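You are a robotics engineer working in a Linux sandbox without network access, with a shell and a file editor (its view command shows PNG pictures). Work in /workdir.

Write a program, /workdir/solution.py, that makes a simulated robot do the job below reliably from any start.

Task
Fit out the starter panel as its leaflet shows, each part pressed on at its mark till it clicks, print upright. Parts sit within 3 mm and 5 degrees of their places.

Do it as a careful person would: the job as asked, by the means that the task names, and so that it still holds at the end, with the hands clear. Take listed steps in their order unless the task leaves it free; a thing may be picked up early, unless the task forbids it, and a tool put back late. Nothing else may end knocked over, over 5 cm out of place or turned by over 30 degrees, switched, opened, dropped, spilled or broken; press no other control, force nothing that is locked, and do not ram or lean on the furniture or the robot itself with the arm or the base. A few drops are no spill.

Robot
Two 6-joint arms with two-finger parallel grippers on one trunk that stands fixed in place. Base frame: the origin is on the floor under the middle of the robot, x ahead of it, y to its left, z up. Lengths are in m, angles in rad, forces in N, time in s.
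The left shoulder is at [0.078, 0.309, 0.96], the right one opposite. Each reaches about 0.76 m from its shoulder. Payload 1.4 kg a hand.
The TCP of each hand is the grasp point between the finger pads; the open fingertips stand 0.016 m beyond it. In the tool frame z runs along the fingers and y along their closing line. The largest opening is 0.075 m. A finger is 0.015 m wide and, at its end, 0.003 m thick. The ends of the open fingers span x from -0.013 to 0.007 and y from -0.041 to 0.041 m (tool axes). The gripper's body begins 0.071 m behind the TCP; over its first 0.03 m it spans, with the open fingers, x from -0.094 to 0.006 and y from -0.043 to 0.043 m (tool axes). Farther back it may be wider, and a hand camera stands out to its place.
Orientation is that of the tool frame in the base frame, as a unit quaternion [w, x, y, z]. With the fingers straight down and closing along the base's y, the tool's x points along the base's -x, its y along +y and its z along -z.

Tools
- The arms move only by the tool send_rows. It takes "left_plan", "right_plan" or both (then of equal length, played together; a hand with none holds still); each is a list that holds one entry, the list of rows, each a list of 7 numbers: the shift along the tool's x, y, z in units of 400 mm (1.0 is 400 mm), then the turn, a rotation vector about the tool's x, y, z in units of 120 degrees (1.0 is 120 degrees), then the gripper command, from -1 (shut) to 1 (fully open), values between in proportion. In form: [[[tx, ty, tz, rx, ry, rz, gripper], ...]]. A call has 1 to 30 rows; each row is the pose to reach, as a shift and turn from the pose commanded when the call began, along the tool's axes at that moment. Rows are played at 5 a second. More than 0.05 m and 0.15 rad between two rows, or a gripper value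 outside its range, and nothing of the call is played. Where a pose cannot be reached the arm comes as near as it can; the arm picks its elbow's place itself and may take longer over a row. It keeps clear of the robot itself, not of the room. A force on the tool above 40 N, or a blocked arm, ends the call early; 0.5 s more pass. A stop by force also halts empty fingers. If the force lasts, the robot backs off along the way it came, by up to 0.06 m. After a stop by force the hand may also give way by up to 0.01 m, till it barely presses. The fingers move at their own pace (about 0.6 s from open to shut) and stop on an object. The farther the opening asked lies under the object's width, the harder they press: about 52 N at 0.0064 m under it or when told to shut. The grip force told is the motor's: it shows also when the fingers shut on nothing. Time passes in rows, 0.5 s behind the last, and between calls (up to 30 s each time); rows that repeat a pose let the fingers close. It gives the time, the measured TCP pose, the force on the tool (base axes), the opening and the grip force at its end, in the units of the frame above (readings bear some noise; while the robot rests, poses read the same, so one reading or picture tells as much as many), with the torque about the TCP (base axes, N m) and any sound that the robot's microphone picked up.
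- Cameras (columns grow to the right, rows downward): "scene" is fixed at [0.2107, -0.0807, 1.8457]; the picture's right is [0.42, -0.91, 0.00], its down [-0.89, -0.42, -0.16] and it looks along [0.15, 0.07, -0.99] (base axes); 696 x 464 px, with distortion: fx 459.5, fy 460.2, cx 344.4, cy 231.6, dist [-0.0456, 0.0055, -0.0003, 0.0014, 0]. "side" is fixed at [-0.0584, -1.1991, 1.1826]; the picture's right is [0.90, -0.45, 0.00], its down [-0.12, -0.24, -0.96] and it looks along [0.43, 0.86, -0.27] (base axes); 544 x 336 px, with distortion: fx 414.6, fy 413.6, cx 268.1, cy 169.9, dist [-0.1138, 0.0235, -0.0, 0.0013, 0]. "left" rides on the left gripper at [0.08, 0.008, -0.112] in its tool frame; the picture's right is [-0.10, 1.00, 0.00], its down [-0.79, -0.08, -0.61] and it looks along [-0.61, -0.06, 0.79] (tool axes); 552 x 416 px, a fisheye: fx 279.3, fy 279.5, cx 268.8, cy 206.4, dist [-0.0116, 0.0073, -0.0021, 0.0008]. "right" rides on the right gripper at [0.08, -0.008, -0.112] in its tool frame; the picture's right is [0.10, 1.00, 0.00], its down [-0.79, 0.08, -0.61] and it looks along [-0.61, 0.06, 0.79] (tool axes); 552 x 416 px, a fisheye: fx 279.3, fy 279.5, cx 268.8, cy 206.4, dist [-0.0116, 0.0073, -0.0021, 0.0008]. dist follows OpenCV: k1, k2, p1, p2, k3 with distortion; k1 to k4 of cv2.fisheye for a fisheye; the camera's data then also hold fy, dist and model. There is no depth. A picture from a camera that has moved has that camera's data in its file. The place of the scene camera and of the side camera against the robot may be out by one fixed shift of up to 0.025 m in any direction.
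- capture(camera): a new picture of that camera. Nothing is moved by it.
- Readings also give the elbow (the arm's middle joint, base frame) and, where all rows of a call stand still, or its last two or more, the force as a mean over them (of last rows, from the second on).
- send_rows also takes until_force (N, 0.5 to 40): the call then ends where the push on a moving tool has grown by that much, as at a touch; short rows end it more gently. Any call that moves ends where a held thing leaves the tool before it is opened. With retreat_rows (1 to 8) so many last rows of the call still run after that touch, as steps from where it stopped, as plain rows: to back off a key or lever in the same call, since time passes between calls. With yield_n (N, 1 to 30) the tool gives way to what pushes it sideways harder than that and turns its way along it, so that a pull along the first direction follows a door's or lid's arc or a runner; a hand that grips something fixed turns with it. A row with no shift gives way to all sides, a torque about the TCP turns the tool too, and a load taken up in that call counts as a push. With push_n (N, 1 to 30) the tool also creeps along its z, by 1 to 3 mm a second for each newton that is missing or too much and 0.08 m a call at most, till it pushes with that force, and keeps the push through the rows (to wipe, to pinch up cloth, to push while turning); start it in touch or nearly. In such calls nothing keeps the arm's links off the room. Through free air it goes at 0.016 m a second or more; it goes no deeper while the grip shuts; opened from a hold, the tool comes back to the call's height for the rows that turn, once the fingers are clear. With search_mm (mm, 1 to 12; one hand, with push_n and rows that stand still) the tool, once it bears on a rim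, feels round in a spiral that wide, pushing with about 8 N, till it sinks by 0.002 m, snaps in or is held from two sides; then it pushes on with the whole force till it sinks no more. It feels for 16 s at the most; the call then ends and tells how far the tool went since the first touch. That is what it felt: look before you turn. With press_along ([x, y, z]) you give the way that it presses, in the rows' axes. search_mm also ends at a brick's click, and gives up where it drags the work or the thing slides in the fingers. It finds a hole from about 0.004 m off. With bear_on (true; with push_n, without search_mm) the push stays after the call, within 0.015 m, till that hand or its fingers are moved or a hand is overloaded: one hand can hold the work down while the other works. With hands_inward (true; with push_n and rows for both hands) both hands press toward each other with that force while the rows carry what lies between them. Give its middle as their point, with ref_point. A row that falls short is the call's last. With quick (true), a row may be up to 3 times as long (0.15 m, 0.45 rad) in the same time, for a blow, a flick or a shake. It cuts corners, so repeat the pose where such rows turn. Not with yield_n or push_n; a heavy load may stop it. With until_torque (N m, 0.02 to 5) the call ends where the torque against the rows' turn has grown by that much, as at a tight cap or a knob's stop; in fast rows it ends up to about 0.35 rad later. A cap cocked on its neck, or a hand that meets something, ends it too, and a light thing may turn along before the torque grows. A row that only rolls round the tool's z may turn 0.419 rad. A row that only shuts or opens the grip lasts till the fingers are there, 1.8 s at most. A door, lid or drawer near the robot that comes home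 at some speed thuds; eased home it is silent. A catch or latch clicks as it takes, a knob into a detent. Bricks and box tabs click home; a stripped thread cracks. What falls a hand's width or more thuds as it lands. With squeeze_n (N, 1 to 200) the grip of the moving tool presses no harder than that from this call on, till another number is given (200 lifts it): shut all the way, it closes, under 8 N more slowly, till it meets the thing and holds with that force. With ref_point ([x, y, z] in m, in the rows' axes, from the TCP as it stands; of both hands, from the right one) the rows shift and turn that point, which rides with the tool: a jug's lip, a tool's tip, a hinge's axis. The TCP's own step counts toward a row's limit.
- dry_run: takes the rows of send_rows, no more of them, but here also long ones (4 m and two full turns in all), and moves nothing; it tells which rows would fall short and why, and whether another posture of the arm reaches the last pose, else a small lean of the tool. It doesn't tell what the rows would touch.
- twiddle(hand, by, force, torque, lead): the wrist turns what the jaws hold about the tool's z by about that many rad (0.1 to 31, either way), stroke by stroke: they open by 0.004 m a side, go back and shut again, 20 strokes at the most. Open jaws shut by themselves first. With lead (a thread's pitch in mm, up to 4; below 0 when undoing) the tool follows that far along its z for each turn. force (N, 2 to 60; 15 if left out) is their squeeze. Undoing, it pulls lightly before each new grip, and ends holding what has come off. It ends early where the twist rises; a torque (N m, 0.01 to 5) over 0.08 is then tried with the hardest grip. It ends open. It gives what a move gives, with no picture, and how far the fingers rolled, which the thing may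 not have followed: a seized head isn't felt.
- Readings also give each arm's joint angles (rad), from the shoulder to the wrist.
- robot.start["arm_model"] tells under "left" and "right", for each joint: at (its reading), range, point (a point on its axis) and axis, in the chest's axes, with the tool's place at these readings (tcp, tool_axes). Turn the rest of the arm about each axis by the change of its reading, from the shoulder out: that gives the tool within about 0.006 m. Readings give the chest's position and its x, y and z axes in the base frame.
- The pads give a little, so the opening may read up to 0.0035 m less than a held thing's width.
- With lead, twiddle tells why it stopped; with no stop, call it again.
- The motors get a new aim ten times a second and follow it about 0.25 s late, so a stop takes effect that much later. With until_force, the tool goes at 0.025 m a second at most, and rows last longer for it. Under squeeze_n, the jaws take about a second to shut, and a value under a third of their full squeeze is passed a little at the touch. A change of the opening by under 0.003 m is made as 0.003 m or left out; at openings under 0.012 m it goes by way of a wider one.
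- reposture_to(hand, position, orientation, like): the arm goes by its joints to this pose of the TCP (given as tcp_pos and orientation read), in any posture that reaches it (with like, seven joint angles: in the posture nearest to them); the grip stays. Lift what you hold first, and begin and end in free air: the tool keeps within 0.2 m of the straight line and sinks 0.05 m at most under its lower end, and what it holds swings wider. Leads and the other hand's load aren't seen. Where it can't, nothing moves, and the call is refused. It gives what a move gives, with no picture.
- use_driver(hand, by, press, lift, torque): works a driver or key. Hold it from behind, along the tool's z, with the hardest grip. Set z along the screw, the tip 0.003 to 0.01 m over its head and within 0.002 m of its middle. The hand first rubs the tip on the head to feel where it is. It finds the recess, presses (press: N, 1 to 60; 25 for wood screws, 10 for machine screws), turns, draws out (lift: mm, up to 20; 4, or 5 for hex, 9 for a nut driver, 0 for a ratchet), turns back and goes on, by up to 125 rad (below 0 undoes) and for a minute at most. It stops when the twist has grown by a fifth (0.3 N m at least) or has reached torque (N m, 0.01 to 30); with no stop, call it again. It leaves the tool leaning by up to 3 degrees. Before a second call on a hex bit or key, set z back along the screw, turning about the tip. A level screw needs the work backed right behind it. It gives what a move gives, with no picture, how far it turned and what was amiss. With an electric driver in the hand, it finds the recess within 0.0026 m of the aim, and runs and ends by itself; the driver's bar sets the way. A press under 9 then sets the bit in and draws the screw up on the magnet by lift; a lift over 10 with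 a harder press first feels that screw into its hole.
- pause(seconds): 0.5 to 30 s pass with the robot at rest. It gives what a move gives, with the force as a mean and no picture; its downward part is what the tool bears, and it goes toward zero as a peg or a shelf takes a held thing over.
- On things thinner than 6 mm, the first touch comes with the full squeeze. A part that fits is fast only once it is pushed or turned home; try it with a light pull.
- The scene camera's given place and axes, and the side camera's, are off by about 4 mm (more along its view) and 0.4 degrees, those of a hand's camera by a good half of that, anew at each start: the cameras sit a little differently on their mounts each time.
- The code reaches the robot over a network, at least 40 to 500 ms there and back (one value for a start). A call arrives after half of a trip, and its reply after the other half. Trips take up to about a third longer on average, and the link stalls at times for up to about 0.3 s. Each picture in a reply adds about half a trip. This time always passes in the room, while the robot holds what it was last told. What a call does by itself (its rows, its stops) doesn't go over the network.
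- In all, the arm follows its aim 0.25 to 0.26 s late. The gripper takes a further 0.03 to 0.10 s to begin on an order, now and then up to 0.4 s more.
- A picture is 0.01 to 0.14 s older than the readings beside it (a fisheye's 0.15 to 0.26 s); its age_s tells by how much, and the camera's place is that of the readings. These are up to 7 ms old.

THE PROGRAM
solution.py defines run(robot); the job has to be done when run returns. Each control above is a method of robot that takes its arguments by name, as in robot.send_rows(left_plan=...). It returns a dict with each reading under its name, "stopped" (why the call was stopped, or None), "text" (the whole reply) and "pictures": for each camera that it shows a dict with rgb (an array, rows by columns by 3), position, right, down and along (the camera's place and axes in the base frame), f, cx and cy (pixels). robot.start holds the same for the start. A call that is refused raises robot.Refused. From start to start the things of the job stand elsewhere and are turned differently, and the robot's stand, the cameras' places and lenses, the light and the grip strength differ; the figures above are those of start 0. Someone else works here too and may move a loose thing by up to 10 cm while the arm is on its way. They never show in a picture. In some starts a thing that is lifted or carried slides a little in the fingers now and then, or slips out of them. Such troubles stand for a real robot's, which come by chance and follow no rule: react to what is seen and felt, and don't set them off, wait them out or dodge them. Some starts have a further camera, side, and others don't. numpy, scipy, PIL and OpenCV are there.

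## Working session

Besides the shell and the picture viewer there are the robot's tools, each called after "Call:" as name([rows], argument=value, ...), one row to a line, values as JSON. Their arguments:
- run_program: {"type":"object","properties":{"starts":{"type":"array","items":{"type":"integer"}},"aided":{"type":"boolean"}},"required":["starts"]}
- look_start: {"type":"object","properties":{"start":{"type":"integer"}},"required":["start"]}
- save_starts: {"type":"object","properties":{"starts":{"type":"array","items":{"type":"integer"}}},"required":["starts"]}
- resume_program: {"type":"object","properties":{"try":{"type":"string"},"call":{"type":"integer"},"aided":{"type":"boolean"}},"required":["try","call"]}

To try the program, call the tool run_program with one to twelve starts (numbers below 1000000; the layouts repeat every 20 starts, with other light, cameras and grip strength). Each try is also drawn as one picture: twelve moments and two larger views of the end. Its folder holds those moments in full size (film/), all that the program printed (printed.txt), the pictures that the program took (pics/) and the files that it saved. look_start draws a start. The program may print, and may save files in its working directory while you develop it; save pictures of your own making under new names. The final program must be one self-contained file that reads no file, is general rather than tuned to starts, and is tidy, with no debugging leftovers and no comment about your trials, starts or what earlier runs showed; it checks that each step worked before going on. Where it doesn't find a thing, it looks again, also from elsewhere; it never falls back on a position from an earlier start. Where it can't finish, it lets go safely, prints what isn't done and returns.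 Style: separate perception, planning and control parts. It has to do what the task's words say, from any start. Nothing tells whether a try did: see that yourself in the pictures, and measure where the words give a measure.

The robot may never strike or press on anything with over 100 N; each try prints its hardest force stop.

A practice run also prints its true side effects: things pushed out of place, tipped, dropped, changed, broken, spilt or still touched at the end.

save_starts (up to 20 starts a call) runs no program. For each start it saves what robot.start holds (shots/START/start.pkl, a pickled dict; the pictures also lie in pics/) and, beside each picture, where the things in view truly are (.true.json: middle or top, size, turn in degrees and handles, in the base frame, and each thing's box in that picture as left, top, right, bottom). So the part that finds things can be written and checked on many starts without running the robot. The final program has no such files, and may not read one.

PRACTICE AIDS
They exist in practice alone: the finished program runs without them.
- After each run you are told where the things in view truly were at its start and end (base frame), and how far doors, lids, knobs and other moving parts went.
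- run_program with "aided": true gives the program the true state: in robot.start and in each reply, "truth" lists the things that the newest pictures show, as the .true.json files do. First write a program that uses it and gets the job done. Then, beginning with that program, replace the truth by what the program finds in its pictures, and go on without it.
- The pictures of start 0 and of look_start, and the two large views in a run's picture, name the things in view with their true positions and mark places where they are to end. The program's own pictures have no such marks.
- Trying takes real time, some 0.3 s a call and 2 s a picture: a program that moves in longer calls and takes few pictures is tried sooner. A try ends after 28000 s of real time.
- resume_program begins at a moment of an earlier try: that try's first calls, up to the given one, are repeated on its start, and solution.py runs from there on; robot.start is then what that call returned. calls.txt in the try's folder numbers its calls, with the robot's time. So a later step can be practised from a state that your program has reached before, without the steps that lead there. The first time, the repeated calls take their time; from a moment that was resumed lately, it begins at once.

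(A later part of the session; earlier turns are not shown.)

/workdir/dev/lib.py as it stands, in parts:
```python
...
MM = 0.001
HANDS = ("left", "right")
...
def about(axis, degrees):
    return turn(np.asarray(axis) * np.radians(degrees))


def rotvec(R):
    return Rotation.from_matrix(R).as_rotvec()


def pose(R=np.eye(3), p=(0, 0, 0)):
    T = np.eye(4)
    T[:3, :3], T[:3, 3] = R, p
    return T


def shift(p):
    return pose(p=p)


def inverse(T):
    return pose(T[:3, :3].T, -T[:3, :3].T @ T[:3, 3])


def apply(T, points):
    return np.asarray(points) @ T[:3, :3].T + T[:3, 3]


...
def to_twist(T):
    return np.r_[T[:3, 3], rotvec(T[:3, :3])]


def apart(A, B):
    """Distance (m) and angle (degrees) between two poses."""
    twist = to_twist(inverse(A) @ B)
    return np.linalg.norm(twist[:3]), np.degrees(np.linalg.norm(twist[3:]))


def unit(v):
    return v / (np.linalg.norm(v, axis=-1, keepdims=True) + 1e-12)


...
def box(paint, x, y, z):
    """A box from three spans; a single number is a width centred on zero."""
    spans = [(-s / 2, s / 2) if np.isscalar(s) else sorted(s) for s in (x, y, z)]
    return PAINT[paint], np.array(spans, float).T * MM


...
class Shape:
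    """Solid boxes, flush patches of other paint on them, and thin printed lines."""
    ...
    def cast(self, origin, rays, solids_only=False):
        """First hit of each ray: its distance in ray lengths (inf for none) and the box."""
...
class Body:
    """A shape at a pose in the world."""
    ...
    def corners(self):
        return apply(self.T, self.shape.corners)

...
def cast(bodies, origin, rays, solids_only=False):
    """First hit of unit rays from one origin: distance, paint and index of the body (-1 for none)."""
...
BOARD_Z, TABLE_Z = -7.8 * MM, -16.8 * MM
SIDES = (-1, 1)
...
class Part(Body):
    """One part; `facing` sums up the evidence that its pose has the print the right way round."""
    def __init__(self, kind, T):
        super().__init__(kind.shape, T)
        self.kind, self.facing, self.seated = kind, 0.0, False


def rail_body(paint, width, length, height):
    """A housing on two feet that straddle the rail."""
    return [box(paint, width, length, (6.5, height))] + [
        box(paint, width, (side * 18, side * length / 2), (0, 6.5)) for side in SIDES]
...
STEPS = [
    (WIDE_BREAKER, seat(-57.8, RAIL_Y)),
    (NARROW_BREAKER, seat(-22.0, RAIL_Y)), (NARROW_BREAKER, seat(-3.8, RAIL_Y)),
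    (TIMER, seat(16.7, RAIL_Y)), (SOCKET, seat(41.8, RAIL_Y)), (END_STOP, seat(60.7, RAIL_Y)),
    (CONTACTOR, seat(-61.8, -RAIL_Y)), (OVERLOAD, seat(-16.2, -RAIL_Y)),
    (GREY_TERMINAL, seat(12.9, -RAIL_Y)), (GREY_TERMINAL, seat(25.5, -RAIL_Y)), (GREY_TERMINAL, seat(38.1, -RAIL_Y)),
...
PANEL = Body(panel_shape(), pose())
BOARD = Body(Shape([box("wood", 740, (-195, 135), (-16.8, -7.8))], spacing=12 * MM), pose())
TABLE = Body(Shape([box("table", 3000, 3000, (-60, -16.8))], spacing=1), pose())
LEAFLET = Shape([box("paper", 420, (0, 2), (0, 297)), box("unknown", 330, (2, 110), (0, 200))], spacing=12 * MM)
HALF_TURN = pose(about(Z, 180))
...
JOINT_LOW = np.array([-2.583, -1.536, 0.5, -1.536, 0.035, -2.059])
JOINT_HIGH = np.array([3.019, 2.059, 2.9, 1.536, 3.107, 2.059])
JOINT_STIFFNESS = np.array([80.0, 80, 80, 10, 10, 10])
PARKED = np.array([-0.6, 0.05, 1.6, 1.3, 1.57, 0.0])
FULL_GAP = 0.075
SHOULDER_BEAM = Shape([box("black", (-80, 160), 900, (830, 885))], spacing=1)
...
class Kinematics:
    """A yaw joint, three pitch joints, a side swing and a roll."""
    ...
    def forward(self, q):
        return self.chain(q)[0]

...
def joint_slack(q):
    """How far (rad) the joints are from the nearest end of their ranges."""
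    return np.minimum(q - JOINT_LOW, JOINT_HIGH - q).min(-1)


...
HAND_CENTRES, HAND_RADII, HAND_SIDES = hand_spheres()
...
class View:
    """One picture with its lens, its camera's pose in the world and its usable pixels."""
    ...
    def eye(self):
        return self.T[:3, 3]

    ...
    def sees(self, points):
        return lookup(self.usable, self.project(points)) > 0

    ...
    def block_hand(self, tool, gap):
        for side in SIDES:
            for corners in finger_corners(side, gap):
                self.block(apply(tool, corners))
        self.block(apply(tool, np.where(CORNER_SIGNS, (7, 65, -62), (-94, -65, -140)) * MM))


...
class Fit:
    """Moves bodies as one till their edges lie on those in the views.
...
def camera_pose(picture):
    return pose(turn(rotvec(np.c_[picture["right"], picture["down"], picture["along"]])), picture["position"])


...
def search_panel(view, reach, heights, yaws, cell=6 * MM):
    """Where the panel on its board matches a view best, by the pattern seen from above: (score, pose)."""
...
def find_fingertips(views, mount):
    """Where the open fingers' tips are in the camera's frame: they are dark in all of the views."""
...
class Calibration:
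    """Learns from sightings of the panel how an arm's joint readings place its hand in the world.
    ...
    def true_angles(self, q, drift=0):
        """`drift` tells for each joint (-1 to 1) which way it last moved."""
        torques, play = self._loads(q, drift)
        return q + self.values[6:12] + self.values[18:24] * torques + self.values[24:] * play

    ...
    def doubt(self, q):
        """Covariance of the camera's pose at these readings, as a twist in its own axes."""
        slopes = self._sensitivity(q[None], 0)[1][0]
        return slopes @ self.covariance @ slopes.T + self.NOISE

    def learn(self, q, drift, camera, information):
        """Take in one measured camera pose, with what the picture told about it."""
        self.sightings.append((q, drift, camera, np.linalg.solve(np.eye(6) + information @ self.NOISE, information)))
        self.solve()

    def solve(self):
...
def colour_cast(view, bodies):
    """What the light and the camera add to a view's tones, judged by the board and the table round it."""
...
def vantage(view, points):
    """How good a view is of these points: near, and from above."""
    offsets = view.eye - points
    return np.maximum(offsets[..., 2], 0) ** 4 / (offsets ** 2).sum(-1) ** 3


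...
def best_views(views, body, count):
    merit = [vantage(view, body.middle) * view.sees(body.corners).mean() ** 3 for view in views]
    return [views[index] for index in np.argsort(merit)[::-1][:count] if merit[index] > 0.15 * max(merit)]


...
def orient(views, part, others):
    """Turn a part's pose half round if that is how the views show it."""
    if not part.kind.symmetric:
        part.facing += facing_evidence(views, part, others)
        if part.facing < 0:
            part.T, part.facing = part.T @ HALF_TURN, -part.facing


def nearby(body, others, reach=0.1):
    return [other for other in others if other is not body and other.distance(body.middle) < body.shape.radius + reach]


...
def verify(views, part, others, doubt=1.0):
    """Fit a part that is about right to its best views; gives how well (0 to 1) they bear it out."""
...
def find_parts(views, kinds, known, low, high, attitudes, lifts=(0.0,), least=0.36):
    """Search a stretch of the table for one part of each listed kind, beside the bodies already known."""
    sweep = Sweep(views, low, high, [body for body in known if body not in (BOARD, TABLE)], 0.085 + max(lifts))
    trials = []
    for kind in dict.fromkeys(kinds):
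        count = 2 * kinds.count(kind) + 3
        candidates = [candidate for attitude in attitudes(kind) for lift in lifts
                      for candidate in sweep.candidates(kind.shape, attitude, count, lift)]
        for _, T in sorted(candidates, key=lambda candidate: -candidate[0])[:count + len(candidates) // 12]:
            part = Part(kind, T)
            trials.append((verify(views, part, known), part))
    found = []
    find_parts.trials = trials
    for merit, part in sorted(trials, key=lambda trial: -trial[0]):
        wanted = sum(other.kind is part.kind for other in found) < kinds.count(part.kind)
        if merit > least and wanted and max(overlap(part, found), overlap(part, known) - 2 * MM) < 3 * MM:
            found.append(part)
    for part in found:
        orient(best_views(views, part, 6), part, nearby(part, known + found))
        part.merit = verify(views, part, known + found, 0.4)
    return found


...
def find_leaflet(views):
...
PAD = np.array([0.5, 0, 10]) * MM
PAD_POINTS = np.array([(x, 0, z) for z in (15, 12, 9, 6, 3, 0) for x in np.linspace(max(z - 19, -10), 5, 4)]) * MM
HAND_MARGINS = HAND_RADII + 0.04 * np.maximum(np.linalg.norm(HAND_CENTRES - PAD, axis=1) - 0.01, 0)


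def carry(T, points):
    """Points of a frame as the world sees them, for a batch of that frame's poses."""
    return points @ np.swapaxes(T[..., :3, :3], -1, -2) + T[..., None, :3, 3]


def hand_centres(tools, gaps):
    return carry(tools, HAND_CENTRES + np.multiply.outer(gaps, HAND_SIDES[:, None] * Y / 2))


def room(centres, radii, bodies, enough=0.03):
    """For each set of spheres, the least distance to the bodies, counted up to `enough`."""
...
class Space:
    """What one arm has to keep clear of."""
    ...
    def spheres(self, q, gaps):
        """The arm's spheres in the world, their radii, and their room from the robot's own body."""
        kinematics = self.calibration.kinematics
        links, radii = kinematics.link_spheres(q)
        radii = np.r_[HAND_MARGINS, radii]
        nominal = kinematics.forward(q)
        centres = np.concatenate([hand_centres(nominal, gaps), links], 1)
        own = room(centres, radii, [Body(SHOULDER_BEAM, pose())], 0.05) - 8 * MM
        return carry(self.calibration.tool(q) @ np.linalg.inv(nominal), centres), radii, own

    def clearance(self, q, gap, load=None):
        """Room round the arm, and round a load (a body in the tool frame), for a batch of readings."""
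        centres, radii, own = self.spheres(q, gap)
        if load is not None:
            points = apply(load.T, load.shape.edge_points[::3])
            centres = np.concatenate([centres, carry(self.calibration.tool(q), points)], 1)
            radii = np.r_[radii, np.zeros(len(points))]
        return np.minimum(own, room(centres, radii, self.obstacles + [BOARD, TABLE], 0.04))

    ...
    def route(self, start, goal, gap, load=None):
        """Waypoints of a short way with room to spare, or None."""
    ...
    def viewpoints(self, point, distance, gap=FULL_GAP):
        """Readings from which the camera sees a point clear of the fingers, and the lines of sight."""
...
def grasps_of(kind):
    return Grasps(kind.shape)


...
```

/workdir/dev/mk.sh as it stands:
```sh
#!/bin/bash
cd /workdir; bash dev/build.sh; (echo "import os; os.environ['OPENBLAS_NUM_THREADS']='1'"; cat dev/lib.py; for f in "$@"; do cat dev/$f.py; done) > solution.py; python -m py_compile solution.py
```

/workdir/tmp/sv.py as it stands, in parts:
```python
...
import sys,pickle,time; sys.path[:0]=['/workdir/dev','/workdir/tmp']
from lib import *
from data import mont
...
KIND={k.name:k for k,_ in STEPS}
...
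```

View /workdir/start0/pics/000_scene.png

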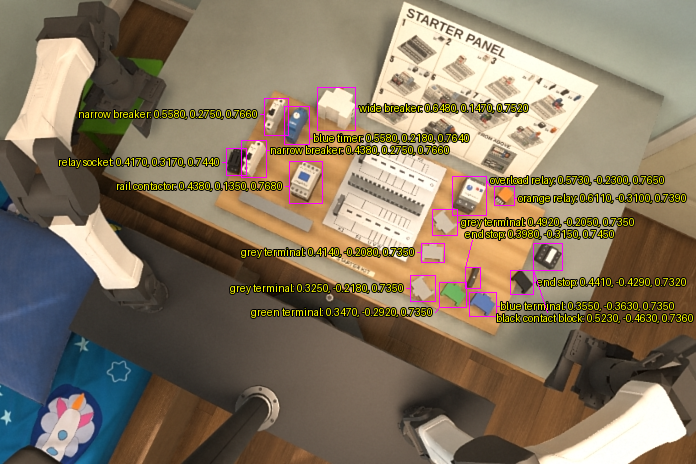

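```bash
cd /workdir && ls runs runs/008* | head -80; cat dev/x3.py; cat runs/008_*/out.txt | head -120; cat tmp/p2.py; cat dev/data.py | head -40
```

```text
runs:
002_start0
003_start4
004_start13
004_start16
004_start4
005_start4
005_start6
005_start8
006_start4
006_start6
006_start8
007_start4
008_start4
009_start20
009_start21
009_start22
009_start23
009_start25
009_start27
009_start30
009_start32
009_start34
009_start37

runs/008_start4:
calls.txt
film
film.png
log.pkl
out.txt
pics
printed.txt
solution.py
def beam(L,a):
    rng=np.random.default_rng(1); K=a.kinematics; n=0
    def own(q):
        l,r=K.link_spheres(q); d=SHOULDER_BEAM.distance(np.concatenate([hand_centres(K.forward(q),.075),l],1))-np.r_[HAND_RADII,r]; return d.min(1),d.argmin(1)
    while n<40:
        T=pose(turn([*rng.normal(0,.45,2),0])@about(Z,rng.uniform(0,360))@about(X,180),[rng.uniform(.16,.25),rng.uniform(-.3,.1),rng.uniform(.74,.8)])
        q1=K.backward(T); q0=K.backward(shift(.09*X)@T)
        if min(joint_slack(q0),joint_slack(q1))<.1: continue
        qs=np.vstack([np.linspace(a.aim,q0-[0,.5,0,0,0,0],8)[1:],np.linspace(q0,q1,23)]); d,w=own(qs)
        if d[:8].min()<.035 or d[-1]>-.005: continue
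        mv=inverse(K.forward(a.aim))@K.forward(qs); rows=np.c_[mv[:,:3,3]/.4,rotvec(mv[:,:3,:3])/np.radians(120),np.ones(30)]
        rep=L.r.r.dry_run(right_plan=[rows.tolist()]); n+=1
        import re; m=re.search(r'rows? (\d+)',rep['text']); i=int(m.group(1))-1 if m and 'body' in rep['text'] else None
        if n<3: say(rep['text'][:400])
        if i is None: say('beam none',round(d[-1]*1000),w[-1])
        else: say('beam',i,d[i-1:i+1]*1000,w[i],HAND_CENTRES[w[i]]*1000 if w[i]<len(HAND_CENTRES) else '')
def run(robot):
    r=Rec(robot)
    try:
        L=Lab(r); beam(L,L.arms['right'])
        for a in L.arms.values(): L.calibrate(a)
        L.settruth(from_twist(np.mean([to_twist(inverse(a.calibration.base)) for a in L.arms.values()],0)*[1,1,0,0,0,0]+[0,0,.733,0,0,-np.pi/2]))
        for step,h,tries in((6,'left',[(1,4,6),(1,2.5,6),(1,0,28)]),(7,'right',[(8,0,28),(4,0,28),(1,0,28)]),(0,'left',[(1,-2.5,28),(1,0,28)]),(1,'left',[(3,0,28),(1,0,28)])):
            kind,goal=STEPS[step]; a=L.arms[h]; part=[p for p in L.parts if p.kind is kind and p.up and p not in L.seated][0]
            goal=L.pick(a,part,goal)
            if goal is None: continue
            L.fix=pose(); r.tag='ins'; L.go(a,L.qfor(a,goal,(12,0,60))); L.see(a,goal); a.follow([L.qfor(a,goal,(8,0,14))],.4,2); L.see(a,goal); done=False
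            for dx,dy,Fm in tries:
                say('  TRY',dx,dy); q=L.qfor(a,goal,(dx,dy,10)); a.follow([q],.3); L.settle(a,q,L.grip[:3,3]); L.see(a,goal)
                q=L.qfor(a,goal,(dx,dy,1)); a.follow([q],.15); say('   down',L.off(a,goal),a.force)
                for F in(3,6,10,14,18,23,28):
                    if F>Fm: break
                    done=L.push(a,goal,q,F)
                    if F==6: L.see(a,goal)
                    if done: say(a.reply['text']); break
                L.see(a,goal)
                if done:
                    L.push(a,goal,a.q,0); q=a.q; L.see(a,goal); L.push(a,goal,q,(-7,0,0)); L.see(a,goal); L.push(a,goal,q,(7,0,0)); L.see(a,goal); L.push(a,goal,q,(-7,0,0)); L.push(a,goal,q,-5); L.see(a,goal); break
            L.push(a,goal,a.q,0); L.release(a,goal); L.seated.append(part)
    except Exception:
        import traceback; say(traceback.format_exc())
    finally: save()
right hand would fall short: row 24, 25, 26, 27, 28, 29, 30 (row 24: the arm would meet the robot's body; short by 0.005 m and 0.0 rad; no clear posture reaches the last pose from here; it does with the tool turned by [-0.157, 0.471, -0.175] rad about the base axes)
beam 23 [12.   8.2] 19 [  84.    0. -117.]
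right hand would fall short: row 19, 20, 21, 22, 23, 24, 25, 26, 27, 28, 29, 30 (row 19: the arm would meet the robot's body; short by 0.004 m and 0.0 rad; no clear posture reaches the last pose from here)
beam 18 [7.5 3.4] 100 [ -5.4  11.4 -53. ]
beam 15 [12.3  8.5] 88 [-78.1  11.4 -53. ]
beam none -5 19
beam 14 [21.  18.4] 88 [-78.1  11.4 -53. ]
beam 27 [-8.3 -8.2] 19 [  84.    0. -117.]
beam 22 [11.4  7.4] 88 [-78.1  11.4 -53. ]
beam 20 [15.5 11.8] 100 [ -5.4  11.4 -53. ]
beam none -15 16
beam 29 [-31.6 -32.1] 19 [  84.    0. -117.]
beam none -5 19
beam none -32 18
beam 16 [9.7 5.6] 88 [-78.1  11.4 -53. ]
beam none -14 19
beam none -13 19
beam 20 [ -9.8 -13.9] 19 [  84.    0. -117.]
beam none -15 19
beam 20 [-14.7 -18.8] 19 [  84.    0. -117.]
beam 24 [5.1 1.1] 18 [ -44.    0. -166.]
beam 19 [9.7 5.6] 88 [-78.1  11.4 -53. ]
beam 18 [11.7  8.2] 18 [ -44.    0. -166.]
beam 17 [13.5 10. ] 18 [ -44.    0. -166.]
beam 21 [ -6.9 -11. ] 88 [-78.1  11.4 -53. ]
beam 28 [ 1.6 -2.6] 76 [-57.2   9.1 -38. ]
beam none -30 19
beam 26 [-3.9 -8. ] 19 [  84.    0. -117.]
beam 20 [ -8.6 -12.7] 19 [  84.    0. -117.]
beam 24 [-2.6 -6.8] 19 [  84.    0. -117.]
beam none -29 19
beam 23 [-0.4 -4.5] 88 [-78.1  11.4 -53. ]
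beam none -26 19
beam none -15 19
beam 23 [11.   7.1] 94 [-41.7  11.4 -53. ]
beam none -7 19
beam 18 [16.8 12.8] 3 [-83.  33. -74.]
beam none -21 19
beam 20 [-0.7 -4.8] 19 [  84.    0. -117.]
beam 22 [-3.8 -7.9] 19 [  84.    0. -117.]
beam 27 [-5.  -9.3] 19 [  84.    0. -117.]
beam 25 [-12.  -16.1] 19 [  84.    0. -117.]
 look 9 left match 0.32 pred err [  4.    0.7 -18.2  45.8  32.6  34.3] post [-0.7  0.8  0.2  4.3  5.1  0.3]
[[ 11.3   5.8  38.4   5.5   4.2   7.2]
 [-14.6  19.   -1.1  15.3 -22.  -10.7]
 [  1.6   0.7  -0.9   1.2  -3.    2.1]
 [  0.   -0.7   0.2   1.4  -1.7  -0. ]
 [  2.2   0.3  -0.    3.2   2.3   3.2]] [[ -5.6 -23.5 -15.2 -13.9 -13.  -10.7]
 [  6.5  22.3  14.7  10.7  11.9   9.4]] panel [  389.9    -0.9   731.6    -7.6     1.  -1560.6]
 look 34 right match 0.29 pred err [ 13.1   4.6 -34.4 -57.6   0.7 -39.7] post [ 13.1   4.6 -34.4 -57.6   0.7 -39.7]
[[ 16.8   8.3  36.9   8.5  -4.8   7.5]
 [  8.7  -3.6   8.8  -8.4  -9.9 -20.8]
 [  1.   -0.4   1.7  -6.1   5.   -1. ]
 [  0.    0.6  -0.2   8.8  -1.6  -0. ]
 [  2.5  -0.1   0.2   2.    2.2   1.7]] [[ -5.5 -25.3 -17.2 -12.4 -11.9 -10.2]
 [  5.9  20.2  15.5  12.4  10.2   9.5]] panel [  387.2     4.8   733.3    -2.9    10.4 -1560.8]
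PICK rail contactor 0.94 [-2.2 -4.4 -2.6 -0.1 -5.   1.7]
   cost 0.6324194594689952 pad [ 0.   0.  63.9] z [ 0.  0. -1.] x [-1.  0. -0.]
   again 0.85 [ 0.  -0.  -0.7  1.7 13.8 -0.9]
   settle [6.2 1.1]
   gap 0.046 0.045901599999999994 53.4
   inhand 0.81 [ -1.2  -0.3   0.1  -2.4 -14.9  -0.9] sd [0.2 0.1 0.2 3.  2.7 2.9] panel 0.70 [ 0.2  0.9  0.4 -5.3  0.   0.5]
   inhand 0.84 [-0.1 -0.1  0.1  0.4  1.3  0. ] sd [0.1 0.1 0.2 2.4 2.2 2.4] panel 0.80 [-1.2  0.8  0.2 -5.1 -2.   5.2]
   seen 64 [ 17.   -3.5  49.3 -16.7   1.3 -10.5]
   inhand 0.75 [-0.1 -0.   0.1  0.6  1.5  0.1] sd [0.1 0.1 0.2 2.5 2.5 2.5] panel 0.78 [-0.1  1.   0.8 -3.1  1.7  3.3]
   seen 66 [  7.8  -3.7   6.5 -14.    5.8  -3.1]
  TRY 1 4
   settle [6.2 6.6 6.6 6.6 6.6 6.6]
   inhand 0.86 [-0.1  0.   0.   0.3 -1.2  0.1] sd [0.1 0.1 0.2 2.5 2.6 2.5] panel 0.77 [-1.   1.5  1.1 -3.6 -3.2  3. ]
   seen 73 [  2.3  -0.2   4.3 -13.2  -4.6  -1. ]
   down [ 3.3  0.8  2.8 -9.8 -8.3 -0.8] [-0.2 -1.8  4. ]
   push [-0. -0. -3.] off [  3.5   0.6   2.7 -10.5  -8.9  -1.1] F [ 0.2 -1.5  3.3] 0.046
   push [-0. -0. -6.] off [  3.5  -0.    2.  -13.3  -8.7  -0.7] F [-0.8 -0.9  4.8] 0.046
   inhand 0.85 [-0.   0.   0.   0.1  0.   0. ] sd [0.1 0.1 0.2 2.5 2.6 2.5] panel 0.77 [ 0.4  0.9 -0.9 -3.3  0.4  2.9]
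   seen 77 [  2.3  -0.1   3.8 -12.8  -6.2  -1.3]
   inhand 0.85 [ 0.   0.  -0.   0.4  0.1 -0. ] sd [0.1 0.1 0.2 2.5 2.6 2.5] panel 0.77 [ 0.3  0.7 -0.7 -2.6  0.1  2.5]
   seen 78 [  2.3  -0.2   3.8 -13.1  -6.4  -1.5]
  TRY 1 2.5
   settle [5.2 4.9 4.9 4.9 4.9 4.9]
   inhand 0.85 [ 0.  -0.   0.   0.1 -0.3  0.1] sd [0.1 0.1 0.2 2.5 2.6 2.4] panel 0.77 [0.3 0.3 1.2 0.5 1.  2.1]
   seen 85 [  2.3  -0.2   3.9 -13.5  -6.1  -1.5]
   down [  3.3  -0.4   2.7 -12.1  -7.7  -3.1] [3.7 2.8 5.8]
   push [-0. -0. -3.] off [  3.1  -0.2   2.6 -12.5  -8.1  -1.9] F [3.  2.1 3.6] 0.046
   push [-0. -0. -6.] off [  2.5  -1.4   1.6 -15.6  -5.5  -3. ] F [1.1 0.3 6.2] 0.046
   inhand 0.85 [-0.   0.  -0.  -0.6  0.2 -0.1] sd [0.1 0.1 0.2 2.5 2.6 2.5] panel 0.77 [ 0.7  1.2 -1.  -3.   0.1 -0.9]
   seen 89 [  2.3  -0.2   3.6 -11.6  -6.1  -0.3]
   inhand 0.85 [ 0.   0.   0.   0.5  0.4 -0.1] sd [0.1 0.1 0.2 2.5 2.6 2.4] panel 0.76 [ 0.6  1.1 -0.9 -2.2 -0.2 -0.8]
   seen 90 [  2.2  -0.1   3.6 -12.4  -6.   -0.4]
  TRY 1 0
   settle [4.6 4.5 4.4 4.5 4.5 4.5]
   inhand 0.86 [ 0.  -0.  -0.  -0.3 -0.2 -0.2] sd [0.1 0.1 0.2 2.5 2.6 2.4] panel 0.77 [-0.2  0.5  1.5 -1.   0.7  0.3]
   seen 97 [  2.2  -0.1   3.8 -10.2  -7.8   0.1]
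   down [ 3.5 -0.5  2.2 -7.9 -8.6 -1.5] [4.1 3.6 3.5]
   push [-0. -0. -3.] off [ 3.6 -0.5  2.2 -8.1 -8.8 -2.3] F [1.6 1.7 3.6] 0.046
   push [-0. -0. -6.] off [  4.1  -0.2   2.1  -7.1 -10.6  -2.3] F [1.9 2.4 5.9] 0.046
   inhand 0.85 [ 0.   0.  -0.   0.4  0.1  0.1] sd [0.1 0.1 0.2 2.6 2.6 2.5] panel 0.77 [ 1.5  0.5 -0.  -0.8  4.4 -2.5]
   seen 101 [ 2.2 -0.2  3.6 -7.8 -6.8  0.1]
   push [ -0.  -0. -10.] off [ 1.9 -0.5  1.8 -8.2 -7.1  0.1] F [ 0.9 -0.2  8.2] 0.046
   push [ -0.  -0. -14.] off [ 1.3 -1.2  1.4 -9.8 -5.9  0.1] F [ 1.9  1.5 12.4] 0.046
   push [ -0.  -0. -18.] off [  1.1  -1.2  -1.5 -10.4  -6.6   2. ] F [-0.9  0.5 14.2] 0.046
   !! 106 send_rows {'heard': 'snap'} None
   push [ -0.  -0. -23.] off [ 1.4 -0.9 -3.5 -9.7 -7.3  2. ] F [ 1.9  2.8 19.1] 0.046
   push [ -0.  -0. -28.] off [  0.4  -2.9  -5.1 -14.4  -4.9   1.1] F [ 2.3  0.9 21.9] 0.046
   inhand 0.79 [-0.1 -0.   0.1 -0.3 -2.8  0.3] sd [0.1 0.1 0.2 2.5 3.1 2.7] panel 0.76 [-0.2  2.4 -3.4 -9.4  0.6 -1.7]
   seen 107 [  2.4  -0.2  -1.9  -5.6 -11.1  -0.1]
   push [0. 0. 0.] off [  4.4   2.3   1.5   1.  -17.   -0. ] F [-0.7 -1.1  2.1] 0.046
PICK overload relay 0.85 [ -1.6  -4.   -4.    3.3 -17.   -6.9]
   cost 0.8094391807370575 pad [12.9  0.  58.9] z [-0.1  0.  -1. ] x [ 1.   0.  -0.1]
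   again 0.82 [-1.9  0.3  0.  -6.1 20.5 10.7]
   settle [3.1 2.2 1.3]
   gap 0.0414 0.0420012 53.7
   inhand 0.81 [  0.5   0.2   0.2 -13.7   5.5   3.3] sd [0.2 0.1 0.2 3.3 3.1 3.8] panel 0.64 [ 0.2 -0.9  0.7  0.   0.9 -5.4]
   inhand 0.73 [ 1.1 -0.1  2.3  3.2 24.7 -2.8] sd [0.2 0.1 0.3 2.8 3.2 2.9] panel 0.84 [ 0.9  0.6  1.4  4.8  8.3 -8.4]
   seen 123 [ 18.2  -3.4  50.1  -4.3 -41.4  12.2]
   inhand 0.82 [-0.4 -0.   0.8  1.6  4.1 -1.7] sd [0.2 0.1 0.2 2.6 3.  2.9] panel 0.86 [ 1.3 -0.4  0.   6.2  7.5 -4.2]
   seen 125 [ 11.8  -3.1   9.4  -7.8 -13.9  -1.7]
  TRY 8 0
   settle [1.8 1.3 0.9]
   inhand 0.76 [-0.1  0.   0.3 -0.1  1.1 -0.3] sd [0.2 0.1 0.2 2.6 3.1 2.9] panel 0.88 [ 1.2 -0.1  0.9  4.1  4.  -4.2]
   seen 129 [ 8.2 -0.6  8.4 -0.1 -1.9  2.4]
from sv import *
for n in ('20','22','23','27','37'):
    C,lT,P=pickle.load(open(f'tmp/w_{n}.pkl','rb')); P=[Part(KIND[k],T) for k,T in P]; lf=Body(LEAFLET,lT); S=[Part(k,T) for k,T in STEPS[:8]]
    for p in P:
        o=[]; G=grasps_of(p.kind); a=np.ones(len(G.T),bool); rest=[PANEL,lf]+[o for o in P if o is not p]
        for name,obs in(('late',rest+S),('now',rest),('none',[])):
            pl=Planner(C,obs,p); o.append(min(pl._table(h,p.T[None],a).min() for h in HANDS))
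        if o[0]>3.5:
            for obs in (rest+S,rest):
                pl=Planner(C,obs,p); o.append(min(pl.strain(h,p.T@G.T@shift(PAD)@pose(about(ax,s))@shift(-PAD),G.width+.006).min() for h in HANDS for ax in(X,Z) for s in(-18,18)))
            pl=Planner(C,[],p); best=[]
            for h in HANDS:
                T=p.T@G.T; q=C[h].joints(T); ce,ra,own=pl.spaces[h].spheres(q,G.width+.014); ok=room(ce,ra,[BOARD,TABLE])>0; sl=joint_slack(q)
                best+=[own[ok&(sl>.09)].max(initial=-1)*1000,sl[ok&(own>.01)].max(initial=-9)]
            print(n,p.kind.name,p.middle*1000,np.array(o),'own,slack',np.array(best))
import pickle,numpy as np
def caps(run):
    L=pickle.load(open(f'/workdir/runs/{run}/log.pkl','rb')); out=[]
    for l in L:
        if l['kind']=='cap':
            c=dict(l['rep']['pictures'][l['cam']]); c['cam']=l['cam']; c['tag']=l['tag']; c['prev']=l['prev']; c['truth']=l['rep'].get('truth')
            if l['cam'] in('left','right'): c['q']=np.delete(l['prev'][l['cam']+'_joint angles'],2); c['gap']=l['prev'][l['cam']+'_finger_gap']
            out.append(c)
    return out
def mont(ims,cols,out='/workdir/tmp/a.png',scale=1,labels=None):
    import cv2
    r=[]
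    for i,im in enumerate(ims):
        im=np.ascontiguousarray(im[...,::-1] if im.ndim==3 else np.dstack([im]*3))
        if scale!=1: im=cv2.resize(im,None,fx=scale,fy=scale,interpolation=cv2.INTER_CUBIC if scale>1 else cv2.INTER_AREA)
        cv2.putText(im,str(labels[i] if labels is not None else i),(2,12),0,0.45,(0,255,255),1); r.append(im)
    h=max(i.shape[0] for i in r); w=max(i.shape[1] for i in r)
    r=[np.pad(i,((0,h-i.shape[0]),(0,w-i.shape[1]),(0,0))) for i in r]
    while len(r)%cols: r.append(r[0]*0)
    cv2.imwrite(out,np.vstack([np.hstack(r[i:i+cols]) for i in range(0,len(r),cols)]))
```

```bash
cd /workdir && python - <<'E'
import re
def sub(f,a,b,n=1):
    s=open(f).read(); assert a in s,(f,a); open(f,'w').write(s.replace(a,b,n))
sub('src/g_finding.py','    find_parts.trials = trials\n','')
sub('src/g_finding.py','        part.merit = verify(views, part, known + found, 0.4)\n','        verify(views, part, known + found, 0.4)\n')
sub('src/h_planning.py','''        radii = np.r_[HAND_MARGINS, radii]
        nominal = kinematics.forward(q)
        centres = np.concatenate([hand_centres(nominal, gaps), links], 1)
        own = room(centres, radii, [Body(SHOULDER_BEAM, pose())], 0.05) - 8 * MM
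        return carry(self.calibration.tool(q) @ np.linalg.inv(nominal), centres), radii, own
''','''        nominal = kinematics.forward(q)
        centres = np.concatenate([hand_centres(nominal, gaps), links], 1)
        own = room(centres, np.r_[BEAM_MARGINS, radii + 5 * MM], [Body(SHOULDER_BEAM, pose())])
        return carry(self.calibration.tool(q) @ np.linalg.inv(nominal), centres), np.r_[HAND_MARGINS, radii], own
''')
sub('src/h_planning.py','- 0.01, 0)\n','- 0.01, 0)\nBEAM_MARGINS = HAND_RADII + np.where(HAND_CENTRES[:, 0] > 0.02, 5 * MM, 15 * MM)\nLINE_OF_SIGHT = unit(PAD - (0.08, 0, -0.112))\n')
sub('src/h_planning.py','return np.minimum(own, room(centres, radii, self.obstacles','return np.minimum(own + 0.01, room(centres, radii, self.obstacles')
E
cat > src/i_regrasp.py <<'E'


# =============================================================================
# Planning: which hand takes a part how, and where it sets it down to take it anew
# =============================================================================

HOVER = 0.05
JAW_ROOM = 14 * MM
HARDEST_PRESS = 32.0

# `reach` is the tool's pose in the part's frame before the fingers shut, `grasp` after.
Hold = collections.namedtuple("Hold", "hand reach opening grasp width")
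Move = collections.namedtuple("Move", "part hold destination pressing cost")

# Fingers that come in askew turn the part square as they shut: (degrees, change of the tool's pose).
SKEWS = [(0, pose())] + [(abs(angle), shift(PAD) @ pose(about(axis, angle)) @ shift(-PAD))
                         for axis in (X, Z) for angle in (-18, -9, 9, 18)]
ON_A_SIDE = [about(axis, angle) for axis in (Y, X) for angle in (90, -90)]
ATTITUDES = [np.eye(3)] + ON_A_SIDE + [about(X, 180)]


def way_out(tools):
    """Upwards, as nearly as the open fingers can leave a part that way."""
    closing = tools[..., :3, 1]
    return unit(Z - closing * closing[..., 2:])


def pressing_aims(calibration, q, point, force):
    """The aims with which soft joints at q put a force on a point of the tool frame."""
    torques = (force @ calibration.base[:3, :3]) @ calibration.kinematics.jacobian(q, point)[..., :3, :]
    return q + torques / JOINT_STIFFNESS


class Planner:
    """Finds the easiest chain of picks and set-downs that brings one part to a goal."""

    MOVE_COST = 2.0

    def __init__(self, calibrations, obstacles, part, hold=None):
        """`hold` tells how the part is in a hand already."""
        self.spaces = {hand: Space(calibrations[hand], obstacles) for hand in HANDS}
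        self.obstacles, self.part, self.hold, self.grasps = obstacles, part, hold, grasps_of(part.kind)
        self.attitude = max(ATTITUDES, key=lambda attitude: attitude[2] @ part.T[2, :3])

    def strain(self, hand, tools, openings, pressing=False, grace=0.0):
        """How awkward each tool pose is for an arm; infinite where it can't be had."""
        space = self.spaces[hand]
        calibration = space.calibration
        strain = np.full(len(tools), np.inf)
        index = np.flatnonzero((tools[:, 2, 2] < -0.2) & (np.abs(tools[:, 2, 1]) < 0.7))
        above = tools[index]
        above[:, :3, 3] += HOVER * way_out(above)
        q, q_above = calibration.joints(tools[index]), calibration.joints(above)
        slack = np.minimum(joint_slack(q), joint_slack(q_above) + 0.03)
        if pressing:
            slack = np.minimum(slack, joint_slack(pressing_aims(calibration, q, PAD, -HARDEST_PRESS * Z)) + 0.08)
        keep = slack > 0.09 - 10 * grace
        if keep.any():
            index, q, q_above, slack = index[keep], q[keep], q_above[keep], slack[keep]
            centres, radii, own = space.spheres(q, openings[index])
            near = own < 0.03
            if near.any():
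                own[near] = np.minimum(own[near], space.spheres(q_above[near], openings[index][near])[2])
            ground = room(centres, radii, [BOARD, TABLE], 0.012)
            things = np.minimum(own, room(centres, radii, self.obstacles, 0.018))
            cost = (np.exp(-ground / (3 * MM)) + 2.5 * np.exp(-things / (4 * MM)) + 2 * np.exp(-slack / 0.15)
                    + (5 if pressing else 1.5) * (1 + tools[index, 2, 2]) + 3 * (1 + tools[index, 2, :3] @ LINE_OF_SIGHT) ** 2)
            strain[index] = np.where(np.minimum(ground, things - 0.5 * MM) > -grace, cost, np.inf)
        return strain

    def _table(self, hand, poses, columns, pressing=False):
        """Strain of the chosen grasps (a mask) on the part at each pose."""
        table = np.full((len(poses), len(self.grasps.T)), np.inf, np.float32)
        index = np.flatnonzero(np.broadcast_to(columns, len(self.grasps.T)))
        batch = 2500 // (len(index) + 1) + 1
        for first in range(0, len(poses) if len(index) else 0, batch):
            tools = poses[first:first + batch, None] @ self.grasps.T[index]
            openings = np.tile(self.grasps.width[index] + JAW_ROOM, len(tools))
            table[first:first + batch, index] = self.strain(hand, tools.reshape(-1, 4, 4), openings, pressing).reshape(len(tools), -1)
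        if pressing:
            table += 80 * np.hypot(*carry(self.grasps.T, PAD[None])[:, 0, :2].T)
        return table

    @functools.cached_property
    def picks(self):
        """For each hand and grasp, the cost of taking the part from where it is, and the skew to do it with."""
        picks = {}
        for hand in HANDS:
            costs = []
            for degrees, skew in SKEWS:
                tools, openings = self.part.T @ self.grasps.T @ skew, self._opening(self.grasps.width, degrees)
                cost = self.strain(hand, tools, openings) + self.grasps.cost + self.MOVE_COST
                index = np.flatnonzero(np.isfinite(cost))
                if degrees and len(index):
                    clear = room(hand_centres(tools[index], openings[index]), HAND_MARGINS, [self.part], 5 * MM)
                    cost[index] += np.where(clear > 1.5 * MM, 1.5 + 0.1 * degrees, np.inf)
                costs.append(cost)
            picks[hand] = np.min(costs, 0), np.argmin(costs, 0)
        return picks

    @staticmethod
    def _opening(width, degrees):
        return np.minimum(width + JAW_ROOM + 0.4 * MM * degrees, FULL_GAP)

    @property
    def easiest_pick(self):
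        return self.MOVE_COST if self.hold else min(costs.min() for costs, _ in self.picks.values())

    def _usable(self, hand):
        """The grasps that a first move may have."""
        return False if self.hold else np.isfinite(self.picks[hand][0])

    def _first_move(self, poses, tables, to_go, pressing):
        """The best move to one of some poses, each with a cost that is still to come."""
        if self.hold:
            openings = np.full(len(poses), self.hold.width + JAW_ROOM)
            costs = to_go + self.strain(self.hold.hand, poses @ self.hold.grasp, openings, pressing, 4 * MM)
            return Move(self.part, self.hold, poses[costs.argmin()], pressing, costs.min() + self.MOVE_COST)
        moves = []
        for hand, (picks, skews) in self.picks.items():
            costs = picks + tables[hand] + to_go[:, None]
            row, column = np.unravel_index(costs.argmin(), costs.shape)
            grasp, width, (degrees, skew) = self.grasps.T[column], self.grasps.width[column], SKEWS[skews[column]]
            hold = Hold(hand, grasp @ skew, self._opening(width, degrees), grasp, width)
            moves.append(Move(self.part, hold, poses[row], pressing, costs.min()))
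        return min(moves, key=lambda move: move.cost)

    def resting_poses(self, attitudes, count=12):
        """Poses on free spots of the board, and how cramped each is."""
        shape = self.part.shape
        spots = np.array([(side * x, y, BOARD_Z) for side in SIDES
                          for x in np.arange(0.135, 0.331, 0.015) for y in np.arange(-0.165, 0.1, 0.015)])
        free = room(spots[:, None] + 0.01 * Z, 0, self.obstacles, 0.1)
        merit = np.minimum(free, 0.08) - 0.1 * remoteness(spots)
        poses = []
        for number in range(count):
            spot = spots[merit.argmax()]
            merit[np.linalg.norm(spots - spot, axis=1) < 0.07] = -1
            for attitude, yaw in itertools.product(attitudes, range(10 * (number % 3), 360, 30)):
                T = pose(about(Z, yaw) @ attitude, spot) @ shift(-shape.middle)
                poses.append(shift((BOARD_Z - apply(T, shape.corners)[:, 2].min()) * Z) @ T)
        poses = np.array(poses)
        points = carry(poses, shape.edge_points[::3])
        gaps = room(points, 0, self.obstacles)
        keep = (gaps > 8 * MM) & (BOARD.distance(points * (1.01, 1.02, 0) + BOARD_Z * Z).max(1) < 0.1 * MM)
        keep[gaps.argmax()] = True
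        return poses[keep], 3 * np.exp(-gaps[keep] / (8 * MM))

    def towards(self, seat):
        """The next move that brings the part towards being pressed on at a seat; its cost is infinite if none does."""
        goals = np.array([seat, seat @ HALF_TURN][:1 + self.part.kind.symmetric])
        ends = {hand: self._table(hand, goals, True, True) for hand in HANDS}
        best = self._first_move(goals, ends, np.zeros(len(goals)), True)
        floor = min(ends[hand].min() for hand in HANDS) + self.easiest_pick
        for stops, attitudes in ((1, ATTITUDES[:1]), (2, [np.eye(3), self.attitude]), (3, ATTITUDES[:5])):
            if np.isinf(floor) or best.cost < floor + stops * (self.MOVE_COST + 2.5):
                break
            poses, cramped = self.resting_poses(attitudes)
            tables = {hand: self._table(hand, poses, self._usable(hand) | np.isfinite(ends[hand]).any(0) | (stops > 1))
                      for hand in HANDS}
            onward = {hand: ends[hand].min(0) for hand in HANDS}
            for _ in range(stops):
                to_go = cramped + self.MOVE_COST + np.min(
                    [(tables[hand] + (self.grasps.cost + onward[hand])).min(1) for hand in HANDS], 0)
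                onward = {hand: np.minimum(onward[hand], (tables[hand] + to_go[:, None]).min(0)) for hand in HANDS}
            best = min(best, self._first_move(poses, tables, to_go, False), key=lambda move: move.cost)
        return best

    def aside(self):
        """The move that sets the part down on a free and handy spot, standing if it can."""
        poses, cramped = self.resting_poses([np.eye(3), self.attitude])
        tables = {hand: self._table(hand, poses, self._usable(hand)) for hand in HANDS}
        return self._first_move(poses, tables, cramped + 10 * remoteness(poses[:, :3, 3]) + 5 * (poses[:, 2, 2] < 0.9), False)


def remoteness(points):
    """How far points are from the places beside the panel where the hands work best."""
    return np.hypot(np.abs(points[:, 0]) - 0.22, points[:, 1] + 0.03)


def plan_step(calibrations, scene, step, spared=()):
    """The next move for a step of the leaflet, or None.  It may be that of another part: one that is in the
    way, or that this step would shut in.  `spared` are parts that were already moved for such a reason."""
    def planner(part, *without, more=()):
        return Planner(calibrations, scene.obstacles(part, *without) + list(more), part)

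    kind, seat = STEPS[step]
    ghost = Body(kind.shape, seat)
    others = [part for part in scene.loose if part not in spared]
    for part in nearby(ghost, others, 0.12):
        if part.kind is not kind and planner(part, more=[ghost]).easiest_pick > max(planner(part).easiest_pick + 1, 6):
            move = planner(part).aside()
            if np.isfinite(move.cost):
                return move
    candidates = [part for part in scene.loose if part.kind is kind]
    move = min((planner(part).towards(seat) if part.print_known else planner(part).aside() for part in candidates),
               key=lambda move: move.cost + 10 * (not move.part.print_known))
    if np.isfinite(move.cost):
        return move
    for part in candidates:
        crowd = sorted(nearby(part, others, 0.08), key=lambda other: other.distance(part.middle))
        crowd.sort(key=lambda other: np.isinf(planner(part, other).easiest_pick))
        for other in crowd:
            move = planner(other).aside()
            if np.isfinite(move.cost):
                return move
    return None
E
python - <<'E'
def sub(f,a,b,n=1):
    s=open(f).read(); assert a in s,(f,a); open(f,'w').write(s.replace(a,b,n))
sub('/workdir/src/c_kit.py','''kind, 0.0, False
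''','''kind, 0.0, False

    @property
    def print_known(self):
        return self.kind.symmetric or self.facing > 2
''')
E
cat > src/gz_scene.py <<'E'


# =============================================================================
# Perception: what is known to be where
# =============================================================================

WHOLE_TABLE = np.array([(-0.53, -0.27), (0.53, 0.29)])
UNSURVEYED = Body(Shape([box("unknown", 1100, 560, (-17, 85))], spacing=1), pose())
LEAFLET_ROOM = Body(Shape([box("unknown", 700, (0, 250), (-30, 310))], spacing=1), pose(about(X, -30), (0, 0.13, 0)))


class Scene:
    """The parts and the leaflet, as the pictures so far show them."""

    SLIDE = np.array([2 * MM, 0.6 * MM, 2 * MM, 0.012, 0.05, 0.012])

    def __init__(self):
        self.parts, self.leaflet = [], None

    @property
    def loose(self):
        return [part for part in self.parts if not part.seated]

    @property
    def missing(self):
        """One kind for each part whose place isn't known."""
        wanted = collections.Counter(kind for kind, _ in STEPS)
        return list((wanted - collections.Counter(part.kind for part in self.parts)).elements())

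    def obstacles(self, *without):
        return [PANEL, self.leaflet or LEAFLET_ROOM] + [part for part in self.parts if part not in without]

    def backdrop(self, *without):
        return [PANEL, BOARD, TABLE] + [part for part in self.parts if part not in without]

    def register(self, view, doubt):
        """Correct a view's pose by the panel and the board in it; gives the fit if it holds."""
        fit = Fit([view], [PANEL, BOARD], [TABLE] + self.parts, view.T, doubt)
        view.match = fit.match
        if fit.match > 0.42:
            view.T = inverse(fit.G) @ view.T
        view.cast = colour_cast(view, self.backdrop())
        return fit if fit.match > 0.42 else None

    def confirm(self, views, part, doubt=1.0):
        """Whether views show a part about where it is thought to be; if so, its pose is brought up to date."""
        trial = Part(part.kind, part.T)
        merit = verify(views, trial, self.backdrop(part), doubt)
        note("      confirm", part.kind.name, "%.2f" % merit, "moved %.1f %.1f" % tuple(np.array(apart(part.T @ shift(part.shape.middle), trial.T @ shift(part.shape.middle))) * (1000, 1)))
        if merit > 0.3:
            part.T = trial.T
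            orient(best_views(views, part, 6), part, nearby(part, self.backdrop()))
        return merit > 0.3

    def plain_in(self, view, part):
        """Whether a view is near enough to a part, and free enough of other things, to tell if it is there."""
        rays = unit(0.7 * part.corners + 0.3 * part.middle - view.eye)
        shown = cast([part] + self.backdrop(part), view.eye, rays, True)[2] == 0
        return vantage(view, part.middle) > 4 and (view.sees(part.corners) & shown).mean() > 0.8

    def strays(self, view, point):
        """The loose parts near a point that a view ought to show and doesn't."""
        return [part for part in self.loose if part.distance(point) < 0.18 and self.plain_in(view, part)
                and verify([view], Part(part.kind, part.T), self.backdrop(part)) < 0.22]

    def track_load(self, view, tool, part):
        """Fit a held part, which may have slid between the pads; tells whether it shows there."""
        others, pad = nearby(part, self.backdrop()), tool @ shift(PAD)
        fits = []
        for scale in (0.7, 2, 5):
            fits.append(Fit([view], [part], others, pad, self.SLIDE * np.array([scale, 1, scale, 1, scale, 1])))
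            if fits[-1].match > 0.62:
                break
        fit = max(fits, key=lambda fit: fit.match - 0.04 * fits.index(fit))
        note("      load", ["%.2f" % f.match for f in fits], fit.twist * 1000)
        if fit.match > 0.3:
            part.T = fit.G @ part.T
        return fit.match > 0.3

    def revise(self, views, area, anyhow=False):
        """Forget the loose parts that new views don't bear out, and search an area for the missing ones:
        as parts are laid out or, with `anyhow`, as they may have fallen."""
        for part in self.loose:
            if sum(self.plain_in(view, part) for view in views) >= 2 and not self.confirm(views, part):
                self.parts.remove(part)
        if self.missing:
            self.parts += find_parts(views, self.missing, self.backdrop(), *area, usual_attitudes)
        if self.missing and anyhow:
            self.parts += find_parts(views, self.missing, self.backdrop(), *area, lambda kind: ATTITUDES, (0, 0.008, 0.015, 0.038))
E
git init -q 2>/dev/null; mv src/gz_scene.py src/g_scene.py
cat > src/k_arm.py <<'E'


# =============================================================================
# Control: one arm, steered by its joints
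# =============================================================================

class Setback(Exception):
    """A step went wrong in a way that a fresh look and another attempt may mend."""


class Arm:
    """Sends rows that make the joints follow given angles, and makes up for their friction."""

    FRICTION = np.array([0.006, 0.023, 0.016, 0.012, 0.012, 0.011])
    JOINT_SETS = np.array(list(itertools.product((False, True), repeat=6))[1:])

    def __init__(self, robot, hand):
        self.robot, self.hand = robot, hand
        self.kinematics = Kinematics(hand)
        self.calibration, self.correction = None, pose()
        self.friction, self.droop = self.FRICTION.copy(), np.zeros(6)
        self.q, self.drift = np.zeros(6), np.zeros(6)
        self.clicks = 0
        self.read(robot.start)
        self.aim, self.opening = None, FULL_GAP

    def read(self, reply):
        q = np.delete(reply[self.hand + "_joint angles"], 2)
        w, *xyz = reply[self.hand + "_orientation"]
        self.told = pose(Rotation.from_quat([*xyz, w]).as_matrix(), reply[self.hand + "_tcp_pos"])
        self.drift = np.clip(self.drift + (q - self.q) / 0.005, -1, 1)
        self.q, self.gap = q, reply[self.hand + "_finger_gap"]
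        self.clicks += any(sound in str(reply.get("heard")) for sound in ("snap", "click"))

    @property
    def tool(self):
        """The tool's pose in the world, as corrected by the last picture."""
        return self.correction @ self.calibration.tool(self.q, self.drift)

    def joints(self, tool):
        return self.calibration.joints(inverse(self.correction) @ tool)

    def resume(self):
        """Command the pose that the arm has, so that rows count from a known pose again."""
        self.aim, T = self.q, self.kinematics.forward(self.q)
        x, y, z, w = Rotation.from_matrix(T[:3, :3]).as_quat().tolist()
        try:
            self.read(self.robot.reposture_to(hand=self.hand, position=T[:3, 3].tolist(), orientation=[w, x, y, z],
                                              like=np.insert(self.q, 2, 0).tolist()))
        except self.robot.Refused:
            note("resume refused")
            pass

    def send(self, aims, pace=1.0):
        """Lead the joints' aims through these angles, at that share of the top speed."""
        if self.aim is None:
            self.resume()
        steps, last = [], self.aim
        for aim in np.clip(aims, JOINT_LOW + 0.003, JOINT_HIGH - 0.003):
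            poses = self.kinematics.forward(np.linspace(last, aim, 9))
            moves = np.linalg.inv(poses[:-1]) @ poses[1:]
            size = max(np.linalg.norm(moves[:, :3, 3], axis=1).max() / 0.046,
                       np.linalg.norm(rotvec(moves[:, :3, :3]), axis=1).max() / 0.135)
            steps += list(np.linspace(last, aim, int(8 * size / pace) + 2)[1:])
            last = aim
        for first in range(0, len(steps), 20):
            chunk = steps[first:first + 20]
            moves = inverse(self.kinematics.forward(self.aim)) @ self.kinematics.forward(chunk)
            rows = np.c_[moves[:, :3, 3] / 0.4, rotvec(moves[:, :3, :3]) / np.radians(120),
                         np.full(len(chunk), np.clip(2 * self.opening / FULL_GAP - 1, -1, 1))]
            reply = self.robot.send_rows(**{self.hand + "_plan": [rows.tolist()]})
            self.read(reply)
            self.aim = chunk[-1]
            if reply["stopped"] or any("out of reach" in key for key in reply):
                self.aim = None
                raise Setback(f"the {self.hand} arm fell short: {reply['stopped'] or 'out of reach'}")

    def lead(self, direction):
        """How far ahead of each joint its aim has to be for it to move that way (0: to rest easy)."""
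        return self.droop + direction * self.friction

    def _learn_lead(self, direction, moved):
        """Take in how far the joints stayed behind their aims in a move through free air."""
        surprise = np.clip(self.aim - self.q - self.lead(direction), -0.02, 0.02)
        surprise *= (direction != 0) & (moved | (surprise * direction > 0))
        self.droop = np.clip(self.droop + 0.85 * surprise, -0.06, 0.06)
        self.friction = np.clip(self.friction + 0.15 * surprise * direction, 0.5 * self.FRICTION, 1.8 * self.FRICTION)

    def follow(self, waypoints, pace=1.0):
        """Move through free air along these readings."""
        aims, last = [], self.q
        for q in waypoints:
            travel = q - last
            lead = self.lead(np.clip(travel / 0.004, -1, 1))
            aims += [last + lead + travel * min(0.03 / (np.abs(travel).max() + 1e-9), 0.3), q + lead]
            last = q
        self.send(aims + aims[-1:] * 2, pace)
        note(follow=(self.hand, last - travel, last, self.aim, self.q))
        self._learn_lead(np.sign(travel) * (np.abs(travel) > 0.015), True)

    def settle(self, q, point, tolerance):
        """Nudge the fewest joints that will do till a point of the tool frame is where these readings have it."""
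        jacobian = self.kinematics.jacobian(q, point) * np.array([1, 1, 1, 0.05, 0.05, 0.05])[:, None]
        for _ in range(6):
            error = jacobian @ (self.calibration.true_angles(q) - self.calibration.true_angles(self.q, self.drift))
            note("%.1f" % (np.linalg.norm(error) * 1000), end=" ")
            if np.linalg.norm(error) < tolerance:
                break
            steps = np.linalg.pinv(jacobian * self.JOINT_SETS[:, None]) @ error * self.JOINT_SETS
            misses = ((error - steps @ jacobian.T) ** 2).sum(1) + self.JOINT_SETS @ ((0.0015 * jacobian) ** 2).sum(0)
            step, before = steps[misses.argmin()], self.q
            self.send([before + step + self.lead(np.sign(step))] * 2)
            note(nudge=(self.hand, before, before + step, self.aim, self.q))
            self._learn_lead(np.sign(step), (self.q - before) * np.sign(step) > 0.0015)

    def steer(self, tool, point=PAD, tolerance=1.2 * MM):
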